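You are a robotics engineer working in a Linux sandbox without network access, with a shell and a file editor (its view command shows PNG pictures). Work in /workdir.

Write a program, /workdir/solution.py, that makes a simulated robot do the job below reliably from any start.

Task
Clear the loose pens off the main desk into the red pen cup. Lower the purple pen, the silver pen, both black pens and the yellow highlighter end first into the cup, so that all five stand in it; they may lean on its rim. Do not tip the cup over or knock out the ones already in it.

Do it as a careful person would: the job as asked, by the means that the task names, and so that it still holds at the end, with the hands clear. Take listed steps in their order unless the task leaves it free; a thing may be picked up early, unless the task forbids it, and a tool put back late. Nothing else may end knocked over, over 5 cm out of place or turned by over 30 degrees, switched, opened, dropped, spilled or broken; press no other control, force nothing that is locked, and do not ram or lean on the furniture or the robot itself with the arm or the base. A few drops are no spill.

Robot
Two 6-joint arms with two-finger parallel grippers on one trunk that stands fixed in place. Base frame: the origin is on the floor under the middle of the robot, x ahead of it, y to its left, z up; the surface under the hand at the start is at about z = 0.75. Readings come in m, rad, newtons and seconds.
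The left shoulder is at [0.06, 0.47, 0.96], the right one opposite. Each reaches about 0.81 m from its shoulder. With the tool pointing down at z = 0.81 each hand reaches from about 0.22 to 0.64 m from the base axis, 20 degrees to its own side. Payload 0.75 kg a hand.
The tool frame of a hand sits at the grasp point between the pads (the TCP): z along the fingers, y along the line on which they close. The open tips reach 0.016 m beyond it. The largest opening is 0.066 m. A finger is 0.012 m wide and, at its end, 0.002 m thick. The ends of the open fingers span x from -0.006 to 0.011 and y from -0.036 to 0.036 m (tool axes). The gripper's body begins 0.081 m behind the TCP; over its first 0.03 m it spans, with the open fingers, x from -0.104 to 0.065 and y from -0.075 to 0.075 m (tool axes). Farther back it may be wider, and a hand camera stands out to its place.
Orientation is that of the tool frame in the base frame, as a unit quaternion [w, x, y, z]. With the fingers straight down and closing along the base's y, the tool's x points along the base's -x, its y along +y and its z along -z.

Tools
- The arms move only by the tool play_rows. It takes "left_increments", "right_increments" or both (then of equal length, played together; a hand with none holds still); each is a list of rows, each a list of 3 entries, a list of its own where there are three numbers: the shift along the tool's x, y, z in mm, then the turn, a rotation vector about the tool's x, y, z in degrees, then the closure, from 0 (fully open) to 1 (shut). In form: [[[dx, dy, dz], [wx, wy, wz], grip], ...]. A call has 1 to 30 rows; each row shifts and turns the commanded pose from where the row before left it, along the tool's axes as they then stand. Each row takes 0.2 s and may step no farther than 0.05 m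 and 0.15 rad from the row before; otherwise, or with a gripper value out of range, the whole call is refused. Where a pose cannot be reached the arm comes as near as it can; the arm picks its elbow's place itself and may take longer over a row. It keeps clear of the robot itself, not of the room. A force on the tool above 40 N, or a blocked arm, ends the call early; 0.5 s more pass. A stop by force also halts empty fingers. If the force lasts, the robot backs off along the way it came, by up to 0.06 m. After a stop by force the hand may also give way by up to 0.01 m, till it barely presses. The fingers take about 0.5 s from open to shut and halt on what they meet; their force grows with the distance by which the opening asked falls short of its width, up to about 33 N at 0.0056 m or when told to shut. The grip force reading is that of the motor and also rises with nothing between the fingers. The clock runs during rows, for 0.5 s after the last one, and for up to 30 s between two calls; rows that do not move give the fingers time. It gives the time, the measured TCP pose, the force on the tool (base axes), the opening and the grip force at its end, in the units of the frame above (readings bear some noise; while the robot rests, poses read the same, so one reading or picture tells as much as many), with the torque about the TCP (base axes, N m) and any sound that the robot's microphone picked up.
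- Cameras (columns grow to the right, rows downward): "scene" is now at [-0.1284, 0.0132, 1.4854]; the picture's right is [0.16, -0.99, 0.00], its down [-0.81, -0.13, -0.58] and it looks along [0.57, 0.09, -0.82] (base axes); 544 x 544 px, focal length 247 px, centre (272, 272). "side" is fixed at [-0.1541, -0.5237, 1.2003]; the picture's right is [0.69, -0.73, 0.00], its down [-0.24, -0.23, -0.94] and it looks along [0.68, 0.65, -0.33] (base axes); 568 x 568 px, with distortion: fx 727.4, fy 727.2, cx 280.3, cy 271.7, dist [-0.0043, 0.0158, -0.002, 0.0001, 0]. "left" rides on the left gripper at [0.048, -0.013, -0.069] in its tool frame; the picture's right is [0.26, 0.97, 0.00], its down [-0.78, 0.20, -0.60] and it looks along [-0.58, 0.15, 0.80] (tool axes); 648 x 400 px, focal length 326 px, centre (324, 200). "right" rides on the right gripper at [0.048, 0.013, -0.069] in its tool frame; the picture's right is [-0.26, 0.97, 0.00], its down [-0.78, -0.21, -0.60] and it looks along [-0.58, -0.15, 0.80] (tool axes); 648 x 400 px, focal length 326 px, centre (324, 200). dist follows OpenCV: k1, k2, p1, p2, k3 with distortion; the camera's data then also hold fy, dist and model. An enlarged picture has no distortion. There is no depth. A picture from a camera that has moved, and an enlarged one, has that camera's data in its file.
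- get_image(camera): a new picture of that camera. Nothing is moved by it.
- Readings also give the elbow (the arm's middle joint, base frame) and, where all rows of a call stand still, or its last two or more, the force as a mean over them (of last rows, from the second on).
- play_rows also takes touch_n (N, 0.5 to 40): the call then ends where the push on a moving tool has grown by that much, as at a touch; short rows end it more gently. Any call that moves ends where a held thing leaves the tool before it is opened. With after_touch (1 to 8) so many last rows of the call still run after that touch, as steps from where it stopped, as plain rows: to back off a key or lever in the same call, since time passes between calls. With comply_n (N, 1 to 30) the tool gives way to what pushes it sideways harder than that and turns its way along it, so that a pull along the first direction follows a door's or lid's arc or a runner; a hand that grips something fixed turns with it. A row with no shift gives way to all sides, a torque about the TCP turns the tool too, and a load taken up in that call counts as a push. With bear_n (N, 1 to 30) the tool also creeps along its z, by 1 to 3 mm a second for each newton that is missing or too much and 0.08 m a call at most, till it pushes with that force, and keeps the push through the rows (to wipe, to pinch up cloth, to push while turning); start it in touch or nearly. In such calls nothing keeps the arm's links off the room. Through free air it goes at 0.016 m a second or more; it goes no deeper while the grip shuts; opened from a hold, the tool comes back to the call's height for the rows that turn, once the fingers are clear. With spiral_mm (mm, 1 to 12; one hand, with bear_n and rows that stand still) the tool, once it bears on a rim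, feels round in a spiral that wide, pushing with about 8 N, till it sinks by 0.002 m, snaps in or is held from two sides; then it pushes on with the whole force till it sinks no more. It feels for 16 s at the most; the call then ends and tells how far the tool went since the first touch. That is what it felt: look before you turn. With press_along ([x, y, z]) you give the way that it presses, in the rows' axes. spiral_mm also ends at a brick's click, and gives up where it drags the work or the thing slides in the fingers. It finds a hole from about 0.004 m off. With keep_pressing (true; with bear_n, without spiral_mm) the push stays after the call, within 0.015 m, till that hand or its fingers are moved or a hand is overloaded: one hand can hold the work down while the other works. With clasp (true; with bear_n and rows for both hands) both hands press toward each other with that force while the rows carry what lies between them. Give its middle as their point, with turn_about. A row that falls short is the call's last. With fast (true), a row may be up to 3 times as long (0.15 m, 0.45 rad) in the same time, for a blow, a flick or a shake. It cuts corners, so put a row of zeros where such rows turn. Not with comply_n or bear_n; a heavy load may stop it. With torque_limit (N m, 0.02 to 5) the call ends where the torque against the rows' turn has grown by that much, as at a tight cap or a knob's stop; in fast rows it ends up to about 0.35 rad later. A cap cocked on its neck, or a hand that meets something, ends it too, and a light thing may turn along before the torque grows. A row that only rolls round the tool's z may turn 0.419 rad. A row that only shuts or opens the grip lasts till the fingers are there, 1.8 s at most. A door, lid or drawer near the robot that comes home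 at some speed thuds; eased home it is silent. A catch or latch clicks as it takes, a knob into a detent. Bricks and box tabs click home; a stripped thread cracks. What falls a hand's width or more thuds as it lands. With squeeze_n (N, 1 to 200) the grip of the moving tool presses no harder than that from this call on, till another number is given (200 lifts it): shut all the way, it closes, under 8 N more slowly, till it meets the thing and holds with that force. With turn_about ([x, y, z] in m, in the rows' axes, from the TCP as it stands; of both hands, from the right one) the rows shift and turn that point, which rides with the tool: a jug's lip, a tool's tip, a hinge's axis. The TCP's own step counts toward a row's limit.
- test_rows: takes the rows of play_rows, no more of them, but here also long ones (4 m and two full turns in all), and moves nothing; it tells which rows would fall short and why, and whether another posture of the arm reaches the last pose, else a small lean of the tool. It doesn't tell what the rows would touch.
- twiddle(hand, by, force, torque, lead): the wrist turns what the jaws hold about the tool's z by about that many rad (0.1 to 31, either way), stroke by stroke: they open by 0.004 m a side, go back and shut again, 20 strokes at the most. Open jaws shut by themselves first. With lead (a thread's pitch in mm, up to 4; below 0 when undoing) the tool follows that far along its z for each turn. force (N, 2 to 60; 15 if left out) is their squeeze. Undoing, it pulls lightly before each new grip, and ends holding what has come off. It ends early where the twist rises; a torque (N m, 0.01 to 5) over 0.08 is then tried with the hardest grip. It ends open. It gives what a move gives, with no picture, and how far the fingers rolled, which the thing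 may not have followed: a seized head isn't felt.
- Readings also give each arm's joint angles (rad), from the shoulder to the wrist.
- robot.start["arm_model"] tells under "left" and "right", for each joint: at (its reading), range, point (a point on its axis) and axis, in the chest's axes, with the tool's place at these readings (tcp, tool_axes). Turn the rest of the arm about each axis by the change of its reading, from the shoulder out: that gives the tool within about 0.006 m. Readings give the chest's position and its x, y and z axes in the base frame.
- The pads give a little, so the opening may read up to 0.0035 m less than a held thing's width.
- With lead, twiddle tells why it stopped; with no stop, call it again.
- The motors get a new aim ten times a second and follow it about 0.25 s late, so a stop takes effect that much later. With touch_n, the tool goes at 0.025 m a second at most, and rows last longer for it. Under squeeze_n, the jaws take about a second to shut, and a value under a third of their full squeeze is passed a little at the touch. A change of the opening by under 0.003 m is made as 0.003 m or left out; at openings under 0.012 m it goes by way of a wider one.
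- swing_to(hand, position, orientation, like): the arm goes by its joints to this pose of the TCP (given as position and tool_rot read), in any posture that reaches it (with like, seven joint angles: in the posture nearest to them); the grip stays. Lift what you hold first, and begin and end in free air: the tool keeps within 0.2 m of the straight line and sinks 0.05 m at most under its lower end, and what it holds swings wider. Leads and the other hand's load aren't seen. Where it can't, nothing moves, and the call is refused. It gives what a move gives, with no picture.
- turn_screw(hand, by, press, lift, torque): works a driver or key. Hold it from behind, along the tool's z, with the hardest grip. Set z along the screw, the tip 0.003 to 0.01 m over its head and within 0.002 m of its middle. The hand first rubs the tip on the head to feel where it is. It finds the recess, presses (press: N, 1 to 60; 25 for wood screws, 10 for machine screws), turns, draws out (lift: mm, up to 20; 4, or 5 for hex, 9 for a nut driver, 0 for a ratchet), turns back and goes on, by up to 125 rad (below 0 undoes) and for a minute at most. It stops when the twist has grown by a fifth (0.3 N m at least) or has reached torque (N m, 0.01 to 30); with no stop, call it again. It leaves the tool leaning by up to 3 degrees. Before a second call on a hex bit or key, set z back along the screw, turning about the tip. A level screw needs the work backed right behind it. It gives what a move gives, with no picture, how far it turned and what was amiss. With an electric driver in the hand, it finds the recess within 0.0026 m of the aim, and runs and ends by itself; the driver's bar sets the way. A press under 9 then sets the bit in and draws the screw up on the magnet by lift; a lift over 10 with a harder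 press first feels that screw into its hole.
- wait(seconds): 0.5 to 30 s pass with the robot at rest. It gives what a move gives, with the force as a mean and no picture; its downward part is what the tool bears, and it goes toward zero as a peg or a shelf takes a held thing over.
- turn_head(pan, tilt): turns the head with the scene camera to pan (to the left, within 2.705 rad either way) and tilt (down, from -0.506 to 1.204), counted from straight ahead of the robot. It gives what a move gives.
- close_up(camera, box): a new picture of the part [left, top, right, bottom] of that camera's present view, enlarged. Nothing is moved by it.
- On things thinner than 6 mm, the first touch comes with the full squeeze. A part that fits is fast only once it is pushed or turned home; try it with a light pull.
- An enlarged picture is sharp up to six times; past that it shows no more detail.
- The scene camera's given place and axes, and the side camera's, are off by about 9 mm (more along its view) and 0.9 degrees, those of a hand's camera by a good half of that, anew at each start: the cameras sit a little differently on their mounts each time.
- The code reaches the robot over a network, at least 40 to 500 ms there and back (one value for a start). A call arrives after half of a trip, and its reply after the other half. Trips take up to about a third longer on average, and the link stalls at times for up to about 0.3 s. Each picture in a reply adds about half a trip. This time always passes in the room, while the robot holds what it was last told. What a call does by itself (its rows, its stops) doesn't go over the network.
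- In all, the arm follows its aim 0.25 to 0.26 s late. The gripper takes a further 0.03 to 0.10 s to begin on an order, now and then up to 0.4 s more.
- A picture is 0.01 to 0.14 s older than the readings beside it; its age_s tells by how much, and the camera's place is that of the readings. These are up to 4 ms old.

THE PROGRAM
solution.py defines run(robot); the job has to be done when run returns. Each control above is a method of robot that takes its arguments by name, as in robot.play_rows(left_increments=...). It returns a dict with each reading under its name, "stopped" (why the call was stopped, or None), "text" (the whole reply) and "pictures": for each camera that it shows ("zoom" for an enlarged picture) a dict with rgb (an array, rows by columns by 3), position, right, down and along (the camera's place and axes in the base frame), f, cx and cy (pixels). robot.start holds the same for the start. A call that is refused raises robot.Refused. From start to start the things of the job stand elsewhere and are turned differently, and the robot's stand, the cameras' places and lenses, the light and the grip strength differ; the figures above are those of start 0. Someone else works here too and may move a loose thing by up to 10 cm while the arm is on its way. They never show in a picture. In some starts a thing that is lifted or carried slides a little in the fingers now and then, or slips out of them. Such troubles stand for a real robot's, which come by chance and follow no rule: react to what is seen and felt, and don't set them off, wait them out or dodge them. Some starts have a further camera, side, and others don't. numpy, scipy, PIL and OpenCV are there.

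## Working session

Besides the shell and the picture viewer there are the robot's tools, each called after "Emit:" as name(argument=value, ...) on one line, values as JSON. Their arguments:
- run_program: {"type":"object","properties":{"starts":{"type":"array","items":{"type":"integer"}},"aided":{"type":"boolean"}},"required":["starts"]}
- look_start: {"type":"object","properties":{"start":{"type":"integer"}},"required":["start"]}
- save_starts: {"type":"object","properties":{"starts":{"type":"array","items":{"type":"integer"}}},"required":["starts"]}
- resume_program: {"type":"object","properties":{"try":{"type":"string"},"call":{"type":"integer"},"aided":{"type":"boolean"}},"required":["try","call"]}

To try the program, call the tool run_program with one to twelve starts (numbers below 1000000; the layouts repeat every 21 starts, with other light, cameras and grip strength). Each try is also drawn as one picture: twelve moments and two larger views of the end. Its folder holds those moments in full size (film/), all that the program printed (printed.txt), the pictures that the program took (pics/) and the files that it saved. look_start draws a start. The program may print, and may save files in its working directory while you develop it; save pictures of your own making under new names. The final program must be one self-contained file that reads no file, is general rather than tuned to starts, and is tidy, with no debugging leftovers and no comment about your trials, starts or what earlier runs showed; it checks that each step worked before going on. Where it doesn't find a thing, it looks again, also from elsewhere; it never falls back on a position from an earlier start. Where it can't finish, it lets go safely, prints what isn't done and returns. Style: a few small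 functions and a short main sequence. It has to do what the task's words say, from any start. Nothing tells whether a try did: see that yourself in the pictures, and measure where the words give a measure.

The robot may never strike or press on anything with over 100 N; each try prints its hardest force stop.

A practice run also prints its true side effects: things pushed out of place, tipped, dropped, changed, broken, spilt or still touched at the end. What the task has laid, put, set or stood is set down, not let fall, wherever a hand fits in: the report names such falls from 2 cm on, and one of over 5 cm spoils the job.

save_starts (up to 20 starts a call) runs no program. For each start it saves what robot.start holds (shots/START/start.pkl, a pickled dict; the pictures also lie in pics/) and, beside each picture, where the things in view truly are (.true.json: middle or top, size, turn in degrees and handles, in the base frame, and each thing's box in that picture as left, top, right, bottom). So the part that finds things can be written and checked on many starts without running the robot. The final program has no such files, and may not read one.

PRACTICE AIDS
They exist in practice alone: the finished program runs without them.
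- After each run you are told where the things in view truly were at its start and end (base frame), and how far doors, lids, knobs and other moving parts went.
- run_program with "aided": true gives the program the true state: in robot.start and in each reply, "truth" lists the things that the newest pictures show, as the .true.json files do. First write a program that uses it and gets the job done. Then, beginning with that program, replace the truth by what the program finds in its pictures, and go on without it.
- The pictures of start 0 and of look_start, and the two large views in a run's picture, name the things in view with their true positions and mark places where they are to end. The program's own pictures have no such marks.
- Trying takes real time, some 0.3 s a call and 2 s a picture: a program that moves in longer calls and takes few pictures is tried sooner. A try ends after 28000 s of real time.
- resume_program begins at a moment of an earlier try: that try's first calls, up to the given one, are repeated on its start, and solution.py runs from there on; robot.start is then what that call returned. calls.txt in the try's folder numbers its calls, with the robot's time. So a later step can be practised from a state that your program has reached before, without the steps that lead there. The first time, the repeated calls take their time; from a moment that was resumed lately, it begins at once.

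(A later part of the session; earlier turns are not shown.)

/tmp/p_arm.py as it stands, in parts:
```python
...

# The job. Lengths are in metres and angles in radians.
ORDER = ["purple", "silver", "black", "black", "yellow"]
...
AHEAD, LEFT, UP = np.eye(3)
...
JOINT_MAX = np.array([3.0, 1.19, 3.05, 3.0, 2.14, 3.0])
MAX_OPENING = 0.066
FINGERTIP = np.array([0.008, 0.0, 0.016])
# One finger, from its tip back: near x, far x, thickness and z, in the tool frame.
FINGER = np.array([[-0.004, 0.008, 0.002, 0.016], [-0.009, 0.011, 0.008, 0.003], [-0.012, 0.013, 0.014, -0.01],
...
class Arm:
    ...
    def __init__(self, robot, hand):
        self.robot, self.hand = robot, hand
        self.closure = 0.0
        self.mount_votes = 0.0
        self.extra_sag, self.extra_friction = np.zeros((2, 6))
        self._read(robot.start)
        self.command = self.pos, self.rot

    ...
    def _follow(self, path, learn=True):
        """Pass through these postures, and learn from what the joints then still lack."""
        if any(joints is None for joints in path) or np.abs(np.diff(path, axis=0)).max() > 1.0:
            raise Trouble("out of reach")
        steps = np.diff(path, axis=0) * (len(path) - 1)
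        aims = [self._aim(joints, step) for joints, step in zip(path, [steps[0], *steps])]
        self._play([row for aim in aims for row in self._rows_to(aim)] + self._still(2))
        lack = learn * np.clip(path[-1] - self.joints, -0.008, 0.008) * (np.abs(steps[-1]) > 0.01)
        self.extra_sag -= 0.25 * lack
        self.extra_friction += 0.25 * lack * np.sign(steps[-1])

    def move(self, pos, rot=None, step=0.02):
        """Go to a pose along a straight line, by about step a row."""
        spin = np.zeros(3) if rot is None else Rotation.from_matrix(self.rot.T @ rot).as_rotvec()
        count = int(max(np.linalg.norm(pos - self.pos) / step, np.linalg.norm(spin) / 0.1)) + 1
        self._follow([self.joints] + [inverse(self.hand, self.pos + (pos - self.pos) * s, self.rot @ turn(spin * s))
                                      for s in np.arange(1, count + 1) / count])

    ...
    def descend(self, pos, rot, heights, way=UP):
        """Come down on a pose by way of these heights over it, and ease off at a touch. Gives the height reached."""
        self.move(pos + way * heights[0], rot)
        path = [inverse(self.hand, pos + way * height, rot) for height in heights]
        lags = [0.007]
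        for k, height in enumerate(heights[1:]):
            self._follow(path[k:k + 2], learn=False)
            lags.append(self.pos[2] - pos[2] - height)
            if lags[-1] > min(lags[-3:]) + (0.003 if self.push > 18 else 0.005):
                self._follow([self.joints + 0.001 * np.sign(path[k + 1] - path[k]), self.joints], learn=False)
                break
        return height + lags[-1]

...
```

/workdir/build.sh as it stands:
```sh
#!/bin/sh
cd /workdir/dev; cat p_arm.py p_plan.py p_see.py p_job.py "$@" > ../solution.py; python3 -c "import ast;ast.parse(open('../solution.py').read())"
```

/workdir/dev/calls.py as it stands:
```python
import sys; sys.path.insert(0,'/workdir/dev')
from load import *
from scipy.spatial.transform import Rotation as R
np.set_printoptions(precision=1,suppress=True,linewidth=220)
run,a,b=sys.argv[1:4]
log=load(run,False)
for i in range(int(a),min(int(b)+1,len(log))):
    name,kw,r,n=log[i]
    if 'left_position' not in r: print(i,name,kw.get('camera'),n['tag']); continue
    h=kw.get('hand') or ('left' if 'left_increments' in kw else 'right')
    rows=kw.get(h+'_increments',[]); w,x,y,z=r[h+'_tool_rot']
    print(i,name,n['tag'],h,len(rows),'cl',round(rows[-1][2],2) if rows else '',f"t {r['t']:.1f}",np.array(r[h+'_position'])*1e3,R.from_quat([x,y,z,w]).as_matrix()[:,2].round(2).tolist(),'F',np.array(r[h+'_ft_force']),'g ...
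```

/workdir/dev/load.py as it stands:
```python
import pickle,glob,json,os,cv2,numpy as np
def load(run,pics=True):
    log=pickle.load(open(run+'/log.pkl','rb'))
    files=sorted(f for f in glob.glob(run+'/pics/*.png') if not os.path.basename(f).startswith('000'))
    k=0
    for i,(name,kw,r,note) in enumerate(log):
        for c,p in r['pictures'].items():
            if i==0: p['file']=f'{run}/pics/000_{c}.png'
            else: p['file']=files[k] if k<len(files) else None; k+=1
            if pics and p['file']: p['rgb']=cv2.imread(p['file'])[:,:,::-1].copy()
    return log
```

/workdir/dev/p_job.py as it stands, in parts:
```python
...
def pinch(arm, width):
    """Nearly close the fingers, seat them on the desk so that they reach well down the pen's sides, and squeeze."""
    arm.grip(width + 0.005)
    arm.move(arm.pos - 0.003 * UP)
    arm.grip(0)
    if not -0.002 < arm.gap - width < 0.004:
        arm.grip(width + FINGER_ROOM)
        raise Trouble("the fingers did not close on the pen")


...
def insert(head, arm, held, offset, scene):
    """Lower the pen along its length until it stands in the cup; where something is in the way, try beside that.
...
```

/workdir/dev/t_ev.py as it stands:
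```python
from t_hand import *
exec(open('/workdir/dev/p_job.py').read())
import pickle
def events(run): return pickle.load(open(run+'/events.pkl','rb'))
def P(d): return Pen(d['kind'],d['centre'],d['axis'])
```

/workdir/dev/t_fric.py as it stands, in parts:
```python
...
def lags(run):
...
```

```bash
cd /workdir/dev && python3 calls.py ../runs/021_start230 216 241 2>&1 | cut -c1-200; echo; python3 calls.py ../runs/021_start235 192 204 2>&1 | cut -c1-200; echo; tail -n 12 ../runs/021_start222/dbg.txt | cut -c1-260;  tail -n 10 ../runs/021_start228/dbg.txt | cut -c1-260
```

```text
216 get_image right close_in
217 play_rows move right 4 cl 0.61 t 407.6 [ 330.6 -201.1  792.6] [0.5, 0.03, -0.87] F [-6.4 -6.3  6. ] gap 0.0258 0.0 [0.99, 0.34, 2.25, -1.11, 0.46, 1.92] 
218 play_rows descend right 4 cl 0.61 t 409.1 [ 331.4 -200.1  781.3] [0.5, 0.04, -0.87] F [-2.5 -2.3  5.3] gap 0.0258 0.1 [0.99, 0.38, 2.25, -1.2, 0.44, 2.0] 
219 play_rows descend right 4 cl 0.61 t 410.6 [ 331.3 -200.3  777.1] [0.5, 0.04, -0.87] F [-1.5 -3.7  5.2] gap 0.0258 0.0 [0.99, 0.39, 2.25, -1.22, 0.44, 2.03] 
220 play_rows descend right 4 cl 0.61 t 412.1 [ 331.1 -200.4  772.6] [0.5, 0.04, -0.87] F [-4.6 -4.3  6.2] gap 0.0258 0.0 [0.99, 0.41, 2.25, -1.25, 0.43, 2.06] 
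221 play_rows descend right 4 cl 0.61 t 413.5 [ 331.4 -200.6  768.5] [0.5, 0.04, -0.87] F [-2.6 -4.1  6.5] gap 0.0258 0.0 [0.99, 0.42, 2.25, -1.28, 0.43, 2.09] 
222 play_rows descend right 4 cl 0.61 t 415.0 [ 331.7 -199.5  768.1] [0.5, 0.04, -0.86] F [-9.6 -7.6 19.1] gap 0.0246 0.1 [0.99, 0.43, 2.25, -1.3, 0.42, 2.11] 
223 play_rows descend right 4 cl 0.61 t 416.5 [ 332.2 -199.1  768.6] [0.51, 0.04, -0.86] F [ 1.4  3.3 -2.7] gap 0.0258 0.1 [0.99, 0.43, 2.25, -1.31, 0.43, 2.12] 
224 get_image right pick
225 play_rows grip right 3 cl 0.79 t 418.2 [ 331.4 -199.1  768.2] [0.5, 0.05, -0.86] F [-0.4  1.5 -5.8] gap 0.0139 0.1 [0.99, 0.43, 2.25, -1.29, 0.42, 2.11] 
226 play_rows move right 4 cl 0.79 t 419.7 [ 331.5 -197.7  767.9] [0.5, 0.05, -0.86] F [-8.7 -4.9 17. ] gap 0.0149 3.3 [0.99, 0.43, 2.25, -1.31, 0.42, 2.13] 
227 play_rows grip right 3 cl 1.0 t 420.6 [ 331.7 -199.3  768.2] [0.5, 0.05, -0.86] F [-0.2 -1.7 -2.9] gap 0.0178 3.6 [0.99, 0.43, 2.25, -1.31, 0.42, 2.12] stopped in row 1 (right hand): the force on 
228 play_rows move right 12 cl 1.0 t 423.7 [ 329.8 -200.5  933.2] [0.5, 0.05, -0.86] F [ 2.6  4.7 -5.5] gap 0.009 28.0 [0.99, -0.02, 2.13, -0.6, 0.77, 1.31] 
229 play_rows swing right 4 cl 1.0 t 425.2 [ 325.6 -202.   938.8] [0.5, 0.04, -0.86] F [ 6.8  6.8 -4.5] gap 0.009 27.8 [1.0, -0.04, 2.13, -0.59, 0.8, 1.31] 
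230 play_rows move right 10 cl 1.0 t 427.9 [ 325.9 -201.7  818.6] [0.5, 0.04, -0.86] F [ 0.6 -0.4  4.3] gap 0.009 28.3 [1.0, 0.26, 2.26, -1.0, 0.49, 1.8] 
231 play_rows descend right 4 cl 1.0 t 429.4 [ 326.3 -202.3  793. ] [0.5, 0.04, -0.86] F [1.5 2.3 4.8] gap 0.009 28.1 [1.0, 0.34, 2.27, -1.15, 0.46, 1.96] 
232 play_rows descend right 4 cl 1.0 t 430.9 [ 326.  -203.1  780.2] [0.5, 0.03, -0.86] F [-0.2 -0.2  4.7] gap 0.009 27.8 [1.0, 0.38, 2.27, -1.22, 0.44, 2.04] 
233 play_rows descend right 4 cl 1.0 t 432.4 [ 325.6 -203.3  776. ] [0.5, 0.04, -0.87] F [-1.8 -2.   5.6] gap 0.009 28.1 [1.0, 0.39, 2.27, -1.24, 0.44, 2.07] 
234 play_rows descend right 4 cl 1.0 t 433.9 [ 325.4 -203.3  772.2] [0.5, 0.04, -0.87] F [-1.8 -1.4  5.7] gap 0.009 28.6 [1.0, 0.4, 2.27, -1.27, 0.43, 2.1] 
235 play_rows descend right 4 cl 1.0 t 435.4 [ 325.6 -203.4  768.6] [0.5, 0.04, -0.86] F [-1.9 -2.2  6.8] gap 0.009 27.6 [1.0, 0.41, 2.27, -1.3, 0.43, 2.13] 
236 play_rows descend right 4 cl 1.0 t 436.9 [ 326.6 -202.6  768.2] [0.51, 0.04, -0.86] F [-3.6 -4.9 13.4] gap 0.009 27.8 [1.0, 0.42, 2.27, -1.32, 0.43, 2.15] 
237 play_rows descend right 4 cl 1.0 t 438.4 [ 327.4 -201.7  767.9] [0.51, 0.05, -0.86] F [ -8.3 -10.2  22.6] gap 0.009 27.7 [1.0, 0.42, 2.27, -1.34, 0.43, 2.18] 
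238 play_rows descend right 4 cl 1.0 t 439.9 [ 327.8 -201.2  768.4] [0.51, 0.05, -0.86] F [-0.6  0.6 -2.6] gap 0.009 27.6 [1.0, 0.42, 2.27, -1.34, 0.43, 2.18] 
239 play_rows grip right 3 cl 0.61 t 441.3 [ 328.  -200.8  768.7] [0.51, 0.05, -0.86] F [ 1.8 -0.8 -1.2] gap 0.026 0.1 [1.0, 0.42, 2.27, -1.35, 0.43, 2.19] 
240 play_rows move right 12 cl 0.61 t 444.4 [ 327.1 -200.3  937.2] [0.52, 0.04, -0.86] F [ 1.5 -0.8 -9.8] gap 0.026 0.0 [1.01, -0.03, 2.14, -0.62, 0.79, 1.34] 
241 play_rows grip right 3 cl 0.0 t 445.9 [ 326.1 -199.6  938.2] [0.51, 0.05, -0.86] F [ 0.8  2.6 -6.3] gap 0.0659 0.0 [1.01, -0.03, 2.14, -0.61, 0.79, 1.33] 

192 play_rows move right 8 cl 0.61 t 388.1 [ 307.5 -274.3  815.1] [0.5, 0.11, -0.86] F [-9.  -7.4  6. ] gap 0.0257 0.1 [0.87, 0.1, 2.56, -1.44, 0.32, 1.78] 
193 get_image right close_in
194 play_rows move right 5 cl 0.61 t 390.4 [ 322.8 -266.4  790.3] [0.5, 0.11, -0.86] F [-7.6 -5.5  5.7] gap 0.0257 0.0 [0.84, 0.23, 2.51, -1.73, 0.3, 2.06] 
195 get_image right close_in
196 play_rows move right 4 cl 0.61 t 392.4 [ 337.9 -266.4  792.2] [0.5, 0.11, -0.86] F [-7.1 -7.   3.8] gap 0.0257 0.0 [0.79, 0.24, 2.47, -1.68, 0.28, 1.96] 
197 play_rows descend right 4 cl 0.61 t 394.0 [ 337.4 -265.8  781.3] [0.5, 0.11, -0.86] F [-6.1 -6.5  7.2] gap 0.0257 0.0 [0.79, 0.28, 2.47, -1.82, 0.29, 2.11] 
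198 play_rows descend right 4 cl 0.61 t 395.7 [ 337.7 -265.3  777.8] [0.5, 0.12, -0.86] F [-4.5 -5.7  7.1] gap 0.0257 0.1 [0.79, 0.3, 2.47, -1.87, 0.29, 2.16] 
199 play_rows descend right 4 cl 0.61 t 397.3 [ 337.7 -265.2  774.2] [0.5, 0.11, -0.86] F [-4.  -5.6  7.2] gap 0.0257 0.1 [0.79, 0.31, 2.47, -1.91, 0.3, 2.2] 
200 play_rows descend right 4 cl 0.61 t 399.0 [ 337.5 -265.3  769.9] [0.5, 0.11, -0.86] F [-5.1 -6.8  6.5] gap 0.0257 0.1 [0.79, 0.33, 2.47, -1.96, 0.3, 2.25] 
201 play_rows descend right 4 cl 0.61 t 400.6 [ 338.1 -264.4  768.5] [0.5, 0.12, -0.86] F [-11.7 -10.   18.3] gap 0.0253 0.1 [0.8, 0.34, 2.46, -1.99, 0.3, 2.29] 
202 play_rows descend right 4 cl 0.61 t 402.2 [ 338.3 -263.7  768.4] [0.5, 0.12, -0.86] F [-4.  -1.   3.3] gap 0.0253 0.0 [0.8, 0.34, 2.47, -2.01, 0.31, 2.31] stopped in row 4 (right hand): the force 
203 play_rows move right 12 cl 0.61 t 405.5 [ 337.6 -263.2  936.2] [0.5, 0.12, -0.86] F [ -0.2  -1.3 -10.6] gap 0.0257 0.1 [0.8, -0.2, 2.32, -0.51, 0.61, 0.72] 
204 play_rows grip right 3 cl 0.0 t 407.1 [ 337.2 -262.5  937.8] [0.5, 0.12, -0.86] F [ 2.   3.6 -7.7] gap 0.0658 0.1 [0.8, -0.2, 2.32, -0.5, 0.61, 0.71] 

 |down 26 [-1, 2, 27] F-5   p68 held 0.95 d [1, 2, 1] tip [37, -59, 155] axis [ 0.1 -0.  -1. ] 
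 |down 29 [-3, 3, 30] F-5 |released 
SURVEY t 496 cup [564, 8] y
PLAN yellow right stub 19 tilt 30 roll 0 at [ 0.471 -0.095] az 0 cost 3.7 call 292
   offset [9, 19, 0] p76
 |p78 0.69[6, 11] -0d |p79 0.67[0, 0] -0d |p80 0.60[-1, 0] -3d |down 5 [1, 2, 6] F-3 |p81 0.58[-6, -1] -0d |seat [0.4, -0.9, -0.8] F6 gap 0.014
   lift [106, -80]   p82 held 0.92 d [-1, 3, -1] tip [38, -58, 156] axis [ 0.11 -0.01 -0.99] 
 |down 42 [-3, 2, 43] F-4   p83 held 0.92 d [1, 0, 1] tip [39, -59, 159] axis [ 0.1  -0.04 -0.99] 
 |down 44 [-3, 2, 44] F-4   p84 held 0.94 d [0, -1, 0] tip [36, -70, 158] axis [ 0.08 -0.1  -0.99] 
 |down 37 [-2, 4, 39] F-4   p85 held 0.94 d [-2, 0, -3] tip [35, -65, 155] axis [ 0.08 -0.1  -0.99] 
 |down 36 [0, 6, 44] F-2 |released 
SURVEY t 659 cup [558, 5] 
 |down 3 [2, -1, 3] F-3 |released 
SURVEY t 446 cup [511, 12] y
PLAN yellow right stub 19 tilt 20 roll 0 at [ 0.511 -0.156] az 120 cost 4.7 call 250
   offset [7, -19, 0] p63
 |p65 0.90[6, 0] -2d |p66 0.93[0, 2] -0d |p67 0.92[-1, 0] -0d |down 4 [-2, 0, 4] F-2 |p68 0.85[-3, 1] -0d |seat [0.0, -0.3, -0.4] F11 gap 0.014
   lift [28, -40]   p69 held 0.94 d [-5, 1, -6] tip [23, -76, 151] axis [-0.07 -0.26 -0.96] 
 |down 31 [4, 6, 31] F-4   p70 held 0.93 d [0, -1, 0] tip [25, -78, 158] axis [-0.19 -0.19 -0.96] 
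 |down 34 [9, 3, 34] F-5   p71 held 0.93 d [-2, -1, -2] tip [17, -74, 155] axis [-0.16 -0.2  -0.97] 
 |down 34 [5, 6, 34] F-5 |released 
SURVEY t 595 cup [499, 11] 
```

```bash
cd /workdir/dev && cat > t_touch.py <<'EOF'
from rp import *
D=[];S=[]
for run in sorted(glob.glob('../runs/01[89]_*')+glob.glob('../runs/02[01]_*')):
    log=load(run,False); E=events(run)
    for k,(name,a,b,args,err,r) in enumerate(E):
        if name=='descend':
            h=args[0]['hand']; H=args[3]; L=[log[i][2] for i in range(a,b)]
            z=np.array([l[h+'_position'][2]-args[1][2] for l in L]); F=np.array([l[h+'_ft_force'][2] for l in L])
            D.append((run[-3:],a,H[0]>0.1,np.array(H),z,F,r))
pickle.dump(D,open('/tmp/touch.pkl','wb'))
EOF
python3 t_touch.py && python3 - <<'EOF'
import pickle,numpy as np
np.set_printoptions(precision=1,suppress=True,linewidth=200)
D=pickle.load(open('/tmp/touch.pkl','rb'))
for cup in (False,True):
    print('cup' if cup else 'desk')
    for name,rule in dict(now=lambda dl,F,dF:dl>(0.003 if F>18 else 0.005),
        a=lambda dl,F,dF:dl>(0.002 if F>15 else 0.005),
        b=lambda dl,F,dF:dl>(0.0015 if F>15 else 0.005),
        c=lambda dl,F,dF:dl>(0.002 if F>13 else 0.005),
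        d=lambda dl,F,dF:dl>(0.001 if F>16 else 0.005)).items():
        rest=[];Fs=[]
        for run,a,c,H,z,F,r in D:
            if c!=cup or r is None: continue
            n=min(len(z)-1,len(H)); lags=[0.007]
            for k in range(1,n):
                lags.append(z[k]-H[k])
                if rule(lags[-1]-min(lags[-3:]),F[k],0): break
            rest.append((z[k]-z[n-1])*1e3); Fs.append(F[k])
        rest=np.array(rest); print(name,len(rest),'left to go mm',np.percentile(rest,[50,90,97,99,100]),'n>1mm',(rest>1).sum(),'F at stop',np.percentile(Fs,[10,50,90,99,100]))
EOF
```

```text
desk
now 259 left to go mm [0. 0. 0. 0. 0.] n>1mm 0 F at stop [11.5 16.8 22.9 27.8 30.9]
a 259 left to go mm [0.  0.  0.2 0.2 0.4] n>1mm 0 F at stop [11.5 16.4 21.7 24.1 27.4]
b 259 left to go mm [0.  0.  0.2 0.2 0.4] n>1mm 0 F at stop [11.5 16.4 21.7 24.1 27.4]
c 259 left to go mm [0.  0.2 0.3 0.4 0.5] n>1mm 0 F at stop [11.5 14.9 19.7 23.4 24.2]
d 259 left to go mm [0.  0.  0.1 0.2 0.4] n>1mm 0 F at stop [11.5 16.7 22.5 25.9 27.7]
cup
now 293 left to go mm [0. 0. 0. 0. 0.] n>1mm 0 F at stop [ 5.9  8.4  9.9 13.5 19.7]
a 293 left to go mm [0. 0. 0. 0. 0.] n>1mm 0 F at stop [ 5.9  8.4  9.9 13.5 19.7]
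b 293 left to go mm [0. 0. 0. 0. 0.] n>1mm 0 F at stop [ 5.9  8.4  9.9 13.5 19.7]
c 293 left to go mm [0. 0. 0. 0. 0.] n>1mm 0 F at stop [ 5.9  8.4  9.9 13.5 19.7]
d 293 left to go mm [0. 0. 0. 0. 0.] n>1mm 0 F at stop [ 5.9  8.4  9.9 13.5 19.7]
```

```bash
cd /workdir && python3 - <<'EOF'
def sub(path, old, new):
    s=open(path).read(); assert s.count(old)==1,(path,old,s.count(old)); open(path,'w').write(s.replace(old,new))
sub('dev/p_arm.py','''MAX_OPENING = 0.066
''','''MAX_OPENING = 0.066
FIRM_PUSH = 13.0
''')
sub('dev/p_arm.py','''# The job. Lengths are in metres and angles in radians.''','''# The job. Lengths are in metres, angles in radians and forces in newtons.''')
sub('dev/p_arm.py','''        self.extra_sag, self.extra_friction = np.zeros((2, 6))''','''        self.extra_sag, self.extra_friction, self.last_way = np.zeros((3, 6))''')
sub('dev/p_arm.py','''        self.extra_sag -= 0.25 * lack
        self.extra_friction += 0.25 * lack * np.sign(steps[-1])
''','''        self.last_way = np.sign(steps[-1])
        self.extra_sag -= 0.25 * lack
        self.extra_friction += 0.25 * lack * self.last_way

    def ease(self):
        """Stay in place, but stop pressing on what the hand has met."""
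        self._follow([self.joints + 0.001 * self.last_way, self.joints], learn=False)
''')
sub('dev/p_arm.py','''(0.003 if self.push > 18 else 0.005):
                self._follow([self.joints + 0.001 * np.sign(path[k + 1] - path[k]), self.joints], learn=False)
''','''(0.002 if self.push > FIRM_PUSH else 0.005):
                self.ease()
''')
sub('dev/p_job.py','''    arm.move(arm.pos - 0.003 * UP)
''','''    arm.move(arm.pos - 0.003 * UP)
    if arm.push > FIRM_PUSH:
        arm.ease()
''')
EOF
./build.sh && awk 'length>120' solution.py | wc -l; wc -l solution.py; grep -n -i -E 'truth|open\(|pickle|dbg|start [0-9]|trial' solution.py; python3 - <<'EOF'
import ast,collections
t=ast.parse(open('/workdir/solution.py').read())
uses=collections.Counter(n.id for n in ast.walk(t) if isinstance(n,ast.Name) and isinstance(n.ctx,ast.Load))+collections.Counter(n.attr for n in ast.walk(t) if isinstance(n,ast.Attribute) and isinstance(n.ctx,ast.Load))
defs=[n.name for n in ast.walk(t) if isinstance(n,(ast.FunctionDef,ast.ClassDef))]+[x.id for n in t.body if isinstance(n,ast.Assign) for x in ast.walk(n) if isinstance(x,ast.Name) and isinstance(x.ctx,ast.Store)]
print('unused',[d for d in defs if not uses[d]])
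import sys; sys.path.insert(0,'/workdir'); import solution
EOF
rm -rf __pycache__; md5sum solution.py
```

```text
0
894 solution.py
unused ['run', '__init__', '__init__']
c693d8717741a3dc4eb7b63d51976b27  solution.py
```

Emit:
run_program(starts=[236,237,238,239,240,241,242,243,244,245,246,247])

```text
start 236: the program ran to its end; ended at 546 s after 315 calls; force stops 0; side effects: none; picture: runs/022_start236/film.png
truly, at the start (base frame, m): pen middle [0.434, 0.141, 0.755], turned 9.0 degrees; red pen cup top [0.53, -0.002, 0.753], turned 179.0 degrees; pen middle [0.411, 0.061, 0.755], turned 3.0 degrees; pen middle [0.428, -0.237, 0.755], turned 7.0 degrees; pen cup middle [0.53, -0.002, 0.795], turned 179.0 degrees; pen middle [0.41, -0.27, 0.755], turned 0.0 degrees; highlighter middle [0.447, -0.14, 0.757], turned 89.0 degrees; cable tray box middle [0.415, 0.348, 0.771], turned -91.0 degrees; monitor lead middle [0.665, -0.207, 0.782]; monitor arm elbow middle [0.708, -0.535, 1.02], turned to 0.0 degrees (shut -30.0, open 20.0)
truly, at the end (base frame, m): pen middle [0.559, -0.003, 0.821], turned -168.0 degrees; red pen cup top [0.537, -0.003, 0.753], turned 178.0 degrees; pen middle [0.551, 0.007, 0.817], turned -170.0 degrees; pen middle [0.534, 0.014, 0.816], turned -131.0 degrees; pen cup middle [0.537, -0.003, 0.795], turned 178.0 degrees; pen middle [0.519, 0.006, 0.818], turned -81.0 degrees; highlighter middle [0.532, -0.004, 0.811], turned -62.0 degrees; cable tray box middle [0.415, 0.348, 0.771], turned -91.0 degrees; cat figure middle [0.64, 0.395, 0.797], turned -90.0 degrees; desk bowl middle [0.64, 0.405, 0.785], turned -90.0 degrees; monitor arm elbow middle [0.708, -0.535, 1.02], turned to 0.0 degrees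 (shut -30.0, open 20.0); monitor lead middle [0.665, -0.207, 0.782]; desk monitor middle [0.817, -0.368, 1.023], turned to 0.0 degrees (shut -25.0, open 25.0)
truly, parts that move: monitor arm elbow turns from -30 (shut) to 20 (open) degrees: 0 at the start, 0 to 0 on the way, 0 at the end; desk monitor turns from -25 (shut) to 25 (open) degrees: 0 at the start, 0 to 0 on the way, 0 at the end
All five pens stand in the cup.

start 237: the program ran to its end; ended at 572 s after 311 calls; force stops 0; side effects: none; picture: runs/022_start237/film.png
truly, at the start (base frame, m): pen middle [0.548, 0.132, 0.755], turned 156.0 degrees; red pen cup top [0.552, -0.032, 0.753], turned 71.0 degrees; pen middle [0.464, 0.056, 0.755], turned 15.0 degrees; pen middle [0.443, -0.18, 0.755], turned -160.0 degrees; pen cup middle [0.552, -0.032, 0.795], turned 71.0 degrees; pen middle [0.422, -0.278, 0.755], turned 144.0 degrees; highlighter middle [0.45, -0.12, 0.757], turned 0.0 degrees; monitor lead middle [0.715, -0.207, 0.782]
truly, at the end (base frame, m): pen middle [0.571, -0.027, 0.816], turned -29.0 degrees; red pen cup top [0.555, -0.033, 0.753], turned 72.0 degrees; pen middle [0.541, -0.016, 0.819], turned -113.0 degrees; pen middle [0.566, -0.052, 0.819], turned 0.0 degrees; pen cup middle [0.555, -0.033, 0.795], turned 72.0 degrees; pen middle [0.556, -0.022, 0.815], turned 86.0 degrees; highlighter middle [0.563, -0.037, 0.813], turned -63.0 degrees; cable tray box middle [0.465, 0.348, 0.771], turned -91.0 degrees; cat figure middle [0.69, 0.395, 0.797], turned -90.0 degrees; desk bowl middle [0.69, 0.405, 0.785], turned -90.0 degrees; monitor arm elbow middle [0.758, -0.535, 1.02], turned to 0.0 degrees (shut -30.0, open 20.0); monitor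 lead middle [0.715, -0.207, 0.782]
truly, parts that move: monitor arm elbow turns from -30 (shut) to 20 (open) degrees: 0 at the start, 0 to 0 on the way, 0 at the end; desk monitor turns from -25 (shut) to 25 (open) degrees: 0 at the start, 0 to 0 on the way, 0 at the end
silver: the pen is not where it was
All five pens stand in the cup.

start 238: the program ran to its end; ended at 556 s after 334 calls; force stops 0; side effects: none; picture: runs/022_start238/film.png
truly, at the start (base frame, m): pen middle [0.401, 0.139, 0.755], turned 172.0 degrees; red pen cup top [0.412, -0.024, 0.753], turned -74.0 degrees; pen middle [0.462, 0.104, 0.755], turned 2.0 degrees; pen middle [0.519, -0.167, 0.755], turned -116.0 degrees; pen cup middle [0.412, -0.024, 0.795], turned -74.0 degrees; pen middle [0.419, -0.315, 0.755], turned 101.0 degrees; highlighter middle [0.392, -0.137, 0.757], turned 44.0 degrees; cable tray box middle [0.415, 0.348, 0.771], turned -91.0 degrees
truly, at the end (base frame, m): pen middle [0.435, -0.011, 0.818], turned -36.0 degrees; red pen cup top [0.416, -0.02, 0.753], turned -76.0 degrees; pen middle [0.433, -0.036, 0.822], turned 179.0 degrees; pen middle [0.424, -0.002, 0.819], turned 38.0 degrees; pen cup middle [0.416, -0.02, 0.795], turned -76.0 degrees; pen middle [0.413, 0.001, 0.818], turned 40.0 degrees; highlighter middle [0.412, -0.014, 0.811], turned -137.0 degrees; cable tray box middle [0.415, 0.348, 0.771], turned -91.0 degrees; cat figure middle [0.64, 0.395, 0.797], turned -90.0 degrees; monitor arm elbow middle [0.708, -0.535, 1.02], turned to 0.0 degrees (shut -30.0, open 20.0); desk bowl middle [0.64, 0.405, 0.785], turned -90.0 degrees; monitor lead middle [0.665, -0.207, 0.782]; desk monitor middle [0.817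, -0.369, 1.023], turned to 0.0 degrees (shut -25.0, open 25.0)
truly, parts that move: desk monitor turns from -25 (shut) to 25 (open) degrees: 0 at the start, 0 to 0 on the way, 0 at the end; monitor arm elbow turns from -30 (shut) to 20 (open) degrees: 0 at the start, 0 to 0 on the way, 0 at the end
purple: stopped in row 9 (left hand): the held thing left the tool; the commanded pose is now the measured one
All five pens stand in the cup.

start 239: the program ran to its end; ended at 624 s after 328 calls; force stops 0; side effects: none; picture: runs/022_start239/film.png
truly, at the start (base frame, m): pen middle [0.568, 0.177, 0.755], turned 7.0 degrees; red pen cup top [0.496, 0.038, 0.753], turned 48.0 degrees; pen middle [0.409, 0.095, 0.755], turned -86.0 degrees; pen middle [0.4, -0.124, 0.755], turned -78.0 degrees; pen cup middle [0.496, 0.038, 0.795], turned 48.0 degrees; pen middle [0.568, -0.191, 0.755], turned -11.0 degrees; highlighter middle [0.503, -0.065, 0.757], turned 25.0 degrees; cable tray box middle [0.465, 0.398, 0.771], turned -91.0 degrees
truly, at the end (base frame, m): pen middle [0.523, 0.035, 0.816], turned 153.0 degrees; red pen cup top [0.508, 0.029, 0.753], turned 47.0 degrees; pen middle [0.514, 0.009, 0.818], turned 162.0 degrees; pen middle [0.525, 0.012, 0.821], turned -168.0 degrees; pen cup middle [0.508, 0.029, 0.795], turned 47.0 degrees; pen middle [0.494, 0.049, 0.822], turned -73.0 degrees; highlighter middle [0.504, 0.038, 0.813], turned -100.0 degrees; cable tray box middle [0.465, 0.398, 0.771], turned -91.0 degrees; monitor arm elbow middle [0.758, -0.485, 1.02], turned to 0.0 degrees (shut -30.0, open 20.0); cat figure middle [0.69, 0.445, 0.797], turned -90.0 degrees; desk bowl middle [0.69, 0.455, 0.785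], turned -90.0 degrees
truly, parts that move: monitor arm elbow turns from -30 (shut) to 20 (open) degrees: 0 at the start, 0 to 0 on the way, 0 at the end; desk monitor turns from -25 (shut) to 25 (open) degrees: 0 at the start, 0 to 0 on the way, 0 at the end
yellow: the pen is not where it was
All five pens stand in the cup.

start 240: the program ran to its end; ended at 511 s after 306 calls; force stops 0; side effects: none; picture: runs/022_start240/film.png
truly, at the start (base frame, m): pen middle [0.551, 0.173, 0.755], turned 165.0 degrees; red pen cup top [0.487, 0.025, 0.753], turned -20.0 degrees; pen middle [0.422, 0.1, 0.755], turned -172.0 degrees; pen middle [0.425, -0.154, 0.755], turned 5.0 degrees; pen cup middle [0.487, 0.025, 0.795], turned -20.0 degrees; pen middle [0.482, -0.212, 0.755], turned -18.0 degrees; highlighter middle [0.472, -0.093, 0.757], turned -152.0 degrees
truly, at the end (base frame, m): pen middle [0.514, 0.028, 0.82], turned 37.0 degrees; red pen cup top [0.491, 0.031, 0.753], turned -22.0 degrees; pen middle [0.5, 0.05, 0.818], turned 10.0 degrees; pen middle [0.497, 0.041, 0.823], turned -87.0 degrees; pen cup middle [0.491, 0.031, 0.795], turned -22.0 degrees; pen middle [0.482, 0.05, 0.82], turned -91.0 degrees; highlighter middle [0.498, 0.026, 0.811], turned 41.0 degrees; cable tray box middle [0.465, 0.398, 0.771], turned -91.0 degrees; monitor arm elbow middle [0.758, -0.485, 1.02], turned to 0.0 degrees (shut -30.0, open 20.0); cat figure middle [0.69, 0.445, 0.797], turned -90.0 degrees; desk bowl middle [0.69, 0.455, 0.785], turned -90.0 degrees
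truly, parts that move: monitor arm elbow turns from -30 (shut) to 20 (open) degrees: 0 at the start, 0 to 0 on the way, 0 at the end; desk monitor turns from -25 (shut) to 25 (open) degrees: 0 at the start, 0 to 0 on the way, 0 at the end
All five pens stand in the cup.

start 241: the program ran to its end; ended at 675 s after 343 calls; force stops 0; side effects: none; picture: runs/022_start241/film.png
truly, at the start (base frame, m): pen middle [0.556, 0.133, 0.755], turned 138.0 degrees; red pen cup top [0.483, -0.017, 0.753], turned -40.0 degrees; pen middle [0.393, 0.003, 0.755], turned -98.0 degrees; pen middle [0.46, -0.2, 0.755], turned 0.0 degrees; pen cup middle [0.483, -0.017, 0.795], turned -40.0 degrees; pen middle [0.444, -0.268, 0.755], turned 8.0 degrees; highlighter middle [0.449, -0.169, 0.757], turned 5.0 degrees; cable tray box middle [0.465, 0.348, 0.771], turned -91.0 degrees
truly, at the end (base frame, m): pen middle [0.497, -0.009, 0.816], turned -11.0 degrees; red pen cup top [0.483, -0.018, 0.753], turned -40.0 degrees; pen middle [0.498, -0.037, 0.82], turned -169.0 degrees; pen middle [0.481, -0.002, 0.816], turned -128.0 degrees; pen cup middle [0.483, -0.018, 0.795], turned -40.0 degrees; pen middle [0.507, -0.024, 0.822], turned -175.0 degrees; highlighter middle [0.484, -0.016, 0.814], turned -124.0 degrees; cable tray box middle [0.465, 0.348, 0.771], turned -91.0 degrees; cat figure middle [0.69, 0.395, 0.797], turned -90.0 degrees; desk bowl middle [0.69, 0.405, 0.785], turned -90.0 degrees; monitor arm elbow middle [0.758, -0.535, 1.02], turned to 0.0 degrees (shut -30.0, open 20.0); monitor lead middle [0.715, -0.207, 0.782]
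truly, parts that move: monitor arm elbow turns from -30 (shut) to 20 (open) degrees: 0 at the start, 0 to 0 on the way, 0 at the end; desk monitor turns from -25 (shut) to 25 (open) degrees: 0 at the start, 0 to 0 on the way, 0 at the end
purple: the pen is not where it was
purple: stopped in row 7 (left hand): the held thing left the tool; the commanded pose is now the measured one
All five pens stand in the cup.

start 242: the program ran to its end; ended at 640 s after 320 calls; force stops 0; side effects: none; picture: runs/022_start242/film.png
truly, at the start (base frame, m): pen middle [0.541, 0.111, 0.755], turned 62.0 degrees; red pen cup top [0.434, -0.019, 0.753], turned -158.0 degrees; pen middle [0.382, 0.065, 0.755], turned -3.0 degrees; pen middle [0.4, -0.226, 0.755], turned 14.0 degrees; pen cup middle [0.434, -0.019, 0.795], turned -158.0 degrees; pen middle [0.41, -0.27, 0.755], turned 0.0 degrees; highlighter middle [0.494, -0.132, 0.757], turned -41.0 degrees; cable tray box middle [0.415, 0.348, 0.771], turned -91.0 degrees; monitor lead middle [0.665, -0.207, 0.782]
truly, at the end (base frame, m): pen middle [0.453, -0.023, 0.817], turned -9.0 degrees; red pen cup top [0.437, -0.023, 0.753], turned -158.0 degrees; pen middle [0.449, -0.014, 0.816], turned 174.0 degrees; pen middle [0.432, -0.004, 0.818], turned -128.0 degrees; pen cup middle [0.437, -0.023, 0.795], turned -158.0 degrees; pen middle [0.453, -0.041, 0.82], turned -165.0 degrees; highlighter middle [0.434, -0.025, 0.814], turned 44.0 degrees; cable tray box middle [0.415, 0.348, 0.771], turned -91.0 degrees; cat figure middle [0.64, 0.395, 0.797], turned -90.0 degrees; desk bowl middle [0.64, 0.405, 0.785], turned -90.0 degrees; monitor arm elbow middle [0.708, -0.535, 1.02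], turned to 0.0 degrees (shut -30.0, open 20.0); monitor lead middle [0.665, -0.207, 0.782]; desk monitor middle [0.817, -0.369, 1.023], turned to 0.0 degrees (shut -25.0, open 25.0)
truly, parts that move: monitor arm elbow turns from -30 (shut) to 20 (open) degrees: 0 at the start, 0 to 0 on the way, 0 at the end; desk monitor turns from -25 (shut) to 25 (open) degrees: 0 at the start, 0 to 0 on the way, 0 at the end
silver: the pen is not where it was
All five pens stand in the cup.

start 243: the program ran to its end; ended at 715 s after 386 calls; force stops 0; side effects: none; picture: runs/022_start243/film.png
truly, at the start (base frame, m): pen middle [0.495, 0.191, 0.755], turned 25.0 degrees; red pen cup top [0.577, 0.018, 0.753], turned 65.0 degrees; pen middle [0.562, 0.111, 0.755], turned -167.0 degrees; pen middle [0.426, -0.136, 0.755], turned 179.0 degrees; pen cup middle [0.577, 0.018, 0.795], turned 65.0 degrees; pen middle [0.485, -0.232, 0.755], turned -31.0 degrees; highlighter middle [0.549, -0.083, 0.757], turned -179.0 degrees; cable tray box middle [0.465, 0.398, 0.771], turned -91.0 degrees
truly, at the end (base frame, m): pen middle [0.566, 0.024, 0.814], turned -14.0 degrees; red pen cup top [0.576, 0.021, 0.753], turned 66.0 degrees; pen middle [0.566, 0.008, 0.816], turned -82.0 degrees; pen middle [0.562, 0.04, 0.819], turned -173.0 degrees; pen cup middle [0.576, 0.021, 0.795], turned 66.0 degrees; pen middle [0.583, -0.004, 0.823], turned 58.0 degrees; highlighter middle [0.585, 0.029, 0.814], turned -166.0 degrees; cable tray box middle [0.465, 0.398, 0.771], turned -91.0 degrees; monitor arm elbow middle [0.758, -0.485, 1.02], turned to 0.0 degrees (shut -30.0, open 20.0); cat figure middle [0.69, 0.445, 0.797], turned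 -90.0 degrees; desk bowl middle [0.69, 0.455, 0.785], turned -90.0 degrees
truly, parts that move: monitor arm elbow turns from -30 (shut) to 20 (open) degrees: 0 at the start, 0 to 0 on the way, 0 at the end; desk monitor turns from -25 (shut) to 25 (open) degrees: 0 at the start, 0 to 0 on the way, 0 at the end
yellow: stopped in row 6 (right hand): the held thing left the tool; the commanded pose is now the measured one
yellow: stopped in row 7 (right hand): the held thing left the tool; the commanded pose is now the measured one
All five pens stand in the cup.

start 244: the program ran to its end; ended at 549 s after 314 calls; force stops 0; side effects: none; picture: runs/022_start244/film.png
truly, at the start (base frame, m): pen middle [0.456, 0.136, 0.755], turned -11.0 degrees; red pen cup top [0.489, -0.022, 0.753], turned -42.0 degrees; pen middle [0.451, 0.064, 0.755], turned -8.0 degrees; pen middle [0.366, -0.19, 0.755], turned -150.0 degrees; pen cup middle [0.489, -0.022, 0.795], turned -42.0 degrees; pen middle [0.41, -0.27, 0.755], turned 0.0 degrees; highlighter middle [0.462, -0.121, 0.757], turned -1.0 degrees; cable tray box middle [0.415, 0.348, 0.771], turned -91.0 degrees
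truly, at the end (base frame, m): pen middle [0.517, -0.008, 0.82], turned 171.0 degrees; red pen cup top [0.499, -0.02, 0.753], turned -42.0 degrees; pen middle [0.516, -0.033, 0.818], turned -159.0 degrees; pen middle [0.507, -0.012, 0.82], turned 55.0 degrees; pen cup middle [0.499, -0.02, 0.795], turned -42.0 degrees; pen middle [0.5, 0.0, 0.817], turned -147.0 degrees; highlighter middle [0.483, -0.01, 0.811], turned -100.0 degrees; cable tray box middle [0.415, 0.348, 0.771], turned -91.0 degrees; cat figure middle [0.64, 0.395, 0.797], turned -90.0 degrees; desk bowl middle [0.64, 0.405, 0.785], turned -90.0 degrees; monitor arm elbow middle [0.708, -0.535, 1.02], turned to 0.0 degrees (shut -30.0, open 20.0); monitor lead middle [0.665, -0.207, 0.782]; desk monitor middle [0.817, -0.369, 1.023], turned to 0.0 degrees (shut -25.0, open 25.0)
truly, parts that move: monitor arm elbow turns from -30 (shut) to 20 (open) degrees: 0 at the start, 0 to 0 on the way, 0 at the end; desk monitor turns from -25 (shut) to 25 (open) degrees: 0 at the start, 0 to 0 on the way, 0 at the end
silver: the pen is not where it was
All five pens stand in the cup.

start 245: the program ran to its end; ended at 581 s after 353 calls; force stops 0; side effects: none; picture: runs/022_start245/film.png
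truly, at the start (base frame, m): pen middle [0.448, 0.15, 0.755], turned -176.0 degrees; red pen cup top [0.557, 0.042, 0.753], turned 106.0 degrees; pen middle [0.454, 0.117, 0.755], turned -2.0 degrees; pen middle [0.443, -0.172, 0.755], turned -7.0 degrees; pen cup middle [0.557, 0.042, 0.795], turned 106.0 degrees; pen middle [0.423, -0.211, 0.755], turned -175.0 degrees; highlighter middle [0.419, -0.122, 0.757], turned -3.0 degrees; cable tray box middle [0.465, 0.398, 0.771], turned -91.0 degrees
truly, at the end (base frame, m): pen middle [0.604, 0.031, 0.818], turned 67.0 degrees; red pen cup top [0.583, 0.028, 0.753], turned 106.0 degrees; pen middle [0.599, 0.017, 0.817], turned -157.0 degrees; pen middle [0.56, 0.024, 0.822], turned 4.0 degrees; pen cup middle [0.583, 0.028, 0.795], turned 106.0 degrees; pen middle [0.577, 0.017, 0.815], turned -151.0 degrees; highlighter middle [0.574, 0.03, 0.813], turned 23.0 degrees; cable tray box middle [0.465, 0.398, 0.771], turned -91.0 degrees; monitor arm elbow middle [0.758, -0.485, 1.02], turned to 0.0 degrees (shut -30.0, open 20.0); cat figure middle [0.69, 0.445, 0.797], turned -90.0 degrees; desk bowl middle [0.69, 0.455, 0.785], turned -90.0 degrees
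truly, parts that move: monitor arm elbow turns from -30 (shut) to 20 (open) degrees: 0 at the start, 0 to 0 on the way, 0 at the end; desk monitor turns from -25 (shut) to 25 (open) degrees: 0 at the start, 0 to 0 on the way, 0 at the end
All five pens stand in the cup.

start 246: the program ran to its end; ended at 605 s after 320 calls; force stops 0; side effects: none; picture: runs/022_start246/film.png
truly, at the start (base frame, m): pen middle [0.51, 0.173, 0.755], turned -151.0 degrees; red pen cup top [0.472, 0.037, 0.753], turned -29.0 degrees; pen middle [0.45, 0.11, 0.755], turned 0.0 degrees; pen middle [0.535, -0.151, 0.755], turned -5.0 degrees; pen cup middle [0.472, 0.037, 0.795], turned -29.0 degrees; pen middle [0.468, -0.229, 0.755], turned -14.0 degrees; highlighter middle [0.462, -0.087, 0.757], turned 3.0 degrees; cable tray box middle [0.465, 0.398, 0.771], turned -91.0 degrees
truly, at the end (base frame, m): pen middle [0.493, 0.042, 0.816], turned -48.0 degrees; red pen cup top [0.477, 0.043, 0.753], turned -29.0 degrees; pen middle [0.487, 0.063, 0.818], turned -173.0 degrees; pen middle [0.474, 0.061, 0.819], turned -109.0 degrees; pen cup middle [0.477, 0.043, 0.795], turned -29.0 degrees; pen middle [0.464, 0.058, 0.818], turned -105.0 degrees; highlighter middle [0.478, 0.045, 0.81], turned -110.0 degrees; cable tray box middle [0.465, 0.398, 0.771], turned -91.0 degrees; monitor arm elbow middle [0.758, -0.485, 1.02], turned to 0.0 degrees (shut -30.0, open 20.0); cat figure middle [0.69, 0.445, 0.797], turned -90.0 degrees; desk bowl middle [0.69, 0.455, 0.785], turned -90.0 degrees
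truly, parts that move: monitor arm elbow turns from -30 (shut) to 20 (open) degrees: 0 at the start, 0 to 0 on the way, 0 at the end; desk monitor turns from -25 (shut) to 25 (open) degrees: 0 at the start, 0 to 0 on the way, 0 at the end
purple: out of reach
purple: the pen is not where it was
All five pens stand in the cup.

start 247: the program ran to its end; ended at 511 s after 304 calls; force stops 0; side effects: none; picture: runs/022_start247/film.png
truly, at the start (base frame, m): pen middle [0.478, 0.18, 0.755], turned -172.0 degrees; red pen cup top [0.47, 0.064, 0.753], turned -107.0 degrees; pen middle [0.529, 0.134, 0.755], turned -175.0 degrees; pen middle [0.421, -0.137, 0.755], turned -9.0 degrees; pen cup middle [0.47, 0.064, 0.795], turned -107.0 degrees; pen middle [0.482, -0.214, 0.755], turned -169.0 degrees; highlighter middle [0.472, -0.047, 0.757], turned -6.0 degrees; cable tray box middle [0.465, 0.398, 0.771], turned -91.0 degrees
truly, at the end (base frame, m): pen middle [0.505, 0.063, 0.821], turned -24.0 degrees; red pen cup top [0.482, 0.064, 0.753], turned -107.0 degrees; pen middle [0.492, 0.08, 0.817], turned 4.0 degrees; pen middle [0.473, 0.08, 0.817], turned -111.0 degrees; pen cup middle [0.482, 0.064, 0.795], turned -107.0 degrees; pen middle [0.491, 0.069, 0.822], turned 60.0 degrees; highlighter middle [0.478, 0.066, 0.811], turned -106.0 degrees; cable tray box middle [0.465, 0.398, 0.771], turned -91.0 degrees; monitor arm elbow middle [0.758, -0.485, 1.02], turned to 0.0 degrees (shut -30.0, open 20.0); cat figure middle [0.69, 0.445, 0.797], turned -90.0 degrees; desk bowl middle [0.69, 0.455, 0.785], turned -90.0 degrees
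truly, parts that move: monitor arm elbow turns from -30 (shut) to 20 (open) degrees: 0 at the start, 0 to 0 on the way, 0 at the end; desk monitor turns from -25 (shut) to 25 (open) degrees: 0 at the start, 0 to 0 on the way, 0 at the end
All five pens stand in the cup.
```

```bash
cd /workdir && md5sum solution.py && ls runs/022_start245 runs/022_start245/film runs/022_start245/pics | head -40; ls runs/022_start245/pics | tail -8
```

```text
c693d8717741a3dc4eb7b63d51976b27  solution.py
runs/022_start245:
calls.txt
film
film.png
pics
printed.txt
solution.py

runs/022_start245/film:
00_0s.png
01_34s.png
02_56s.png
03_81s.png
04_103s.png
05_144s.png
06_193s.png
07_253s.png
08_315s.png
09_390s.png
10_482s.png
11_581s.png

runs/022_start245/pics:
000_left.json
000_left.png
000_right.json
000_right.png
000_scene.json
000_scene.png
000_side.json
000_side.png
002_scene.json
002_scene.png
006_zoom.json
006_zoom.png
007_zoom.json
007_zoom.png
008_zoom.json
008_zoom.png
009_zoom.json
393_zoom.json
393_zoom.png
394_zoom.json
394_zoom.png
395_zoom.json
395_zoom.png
396_zoom.json
396_zoom.png
```

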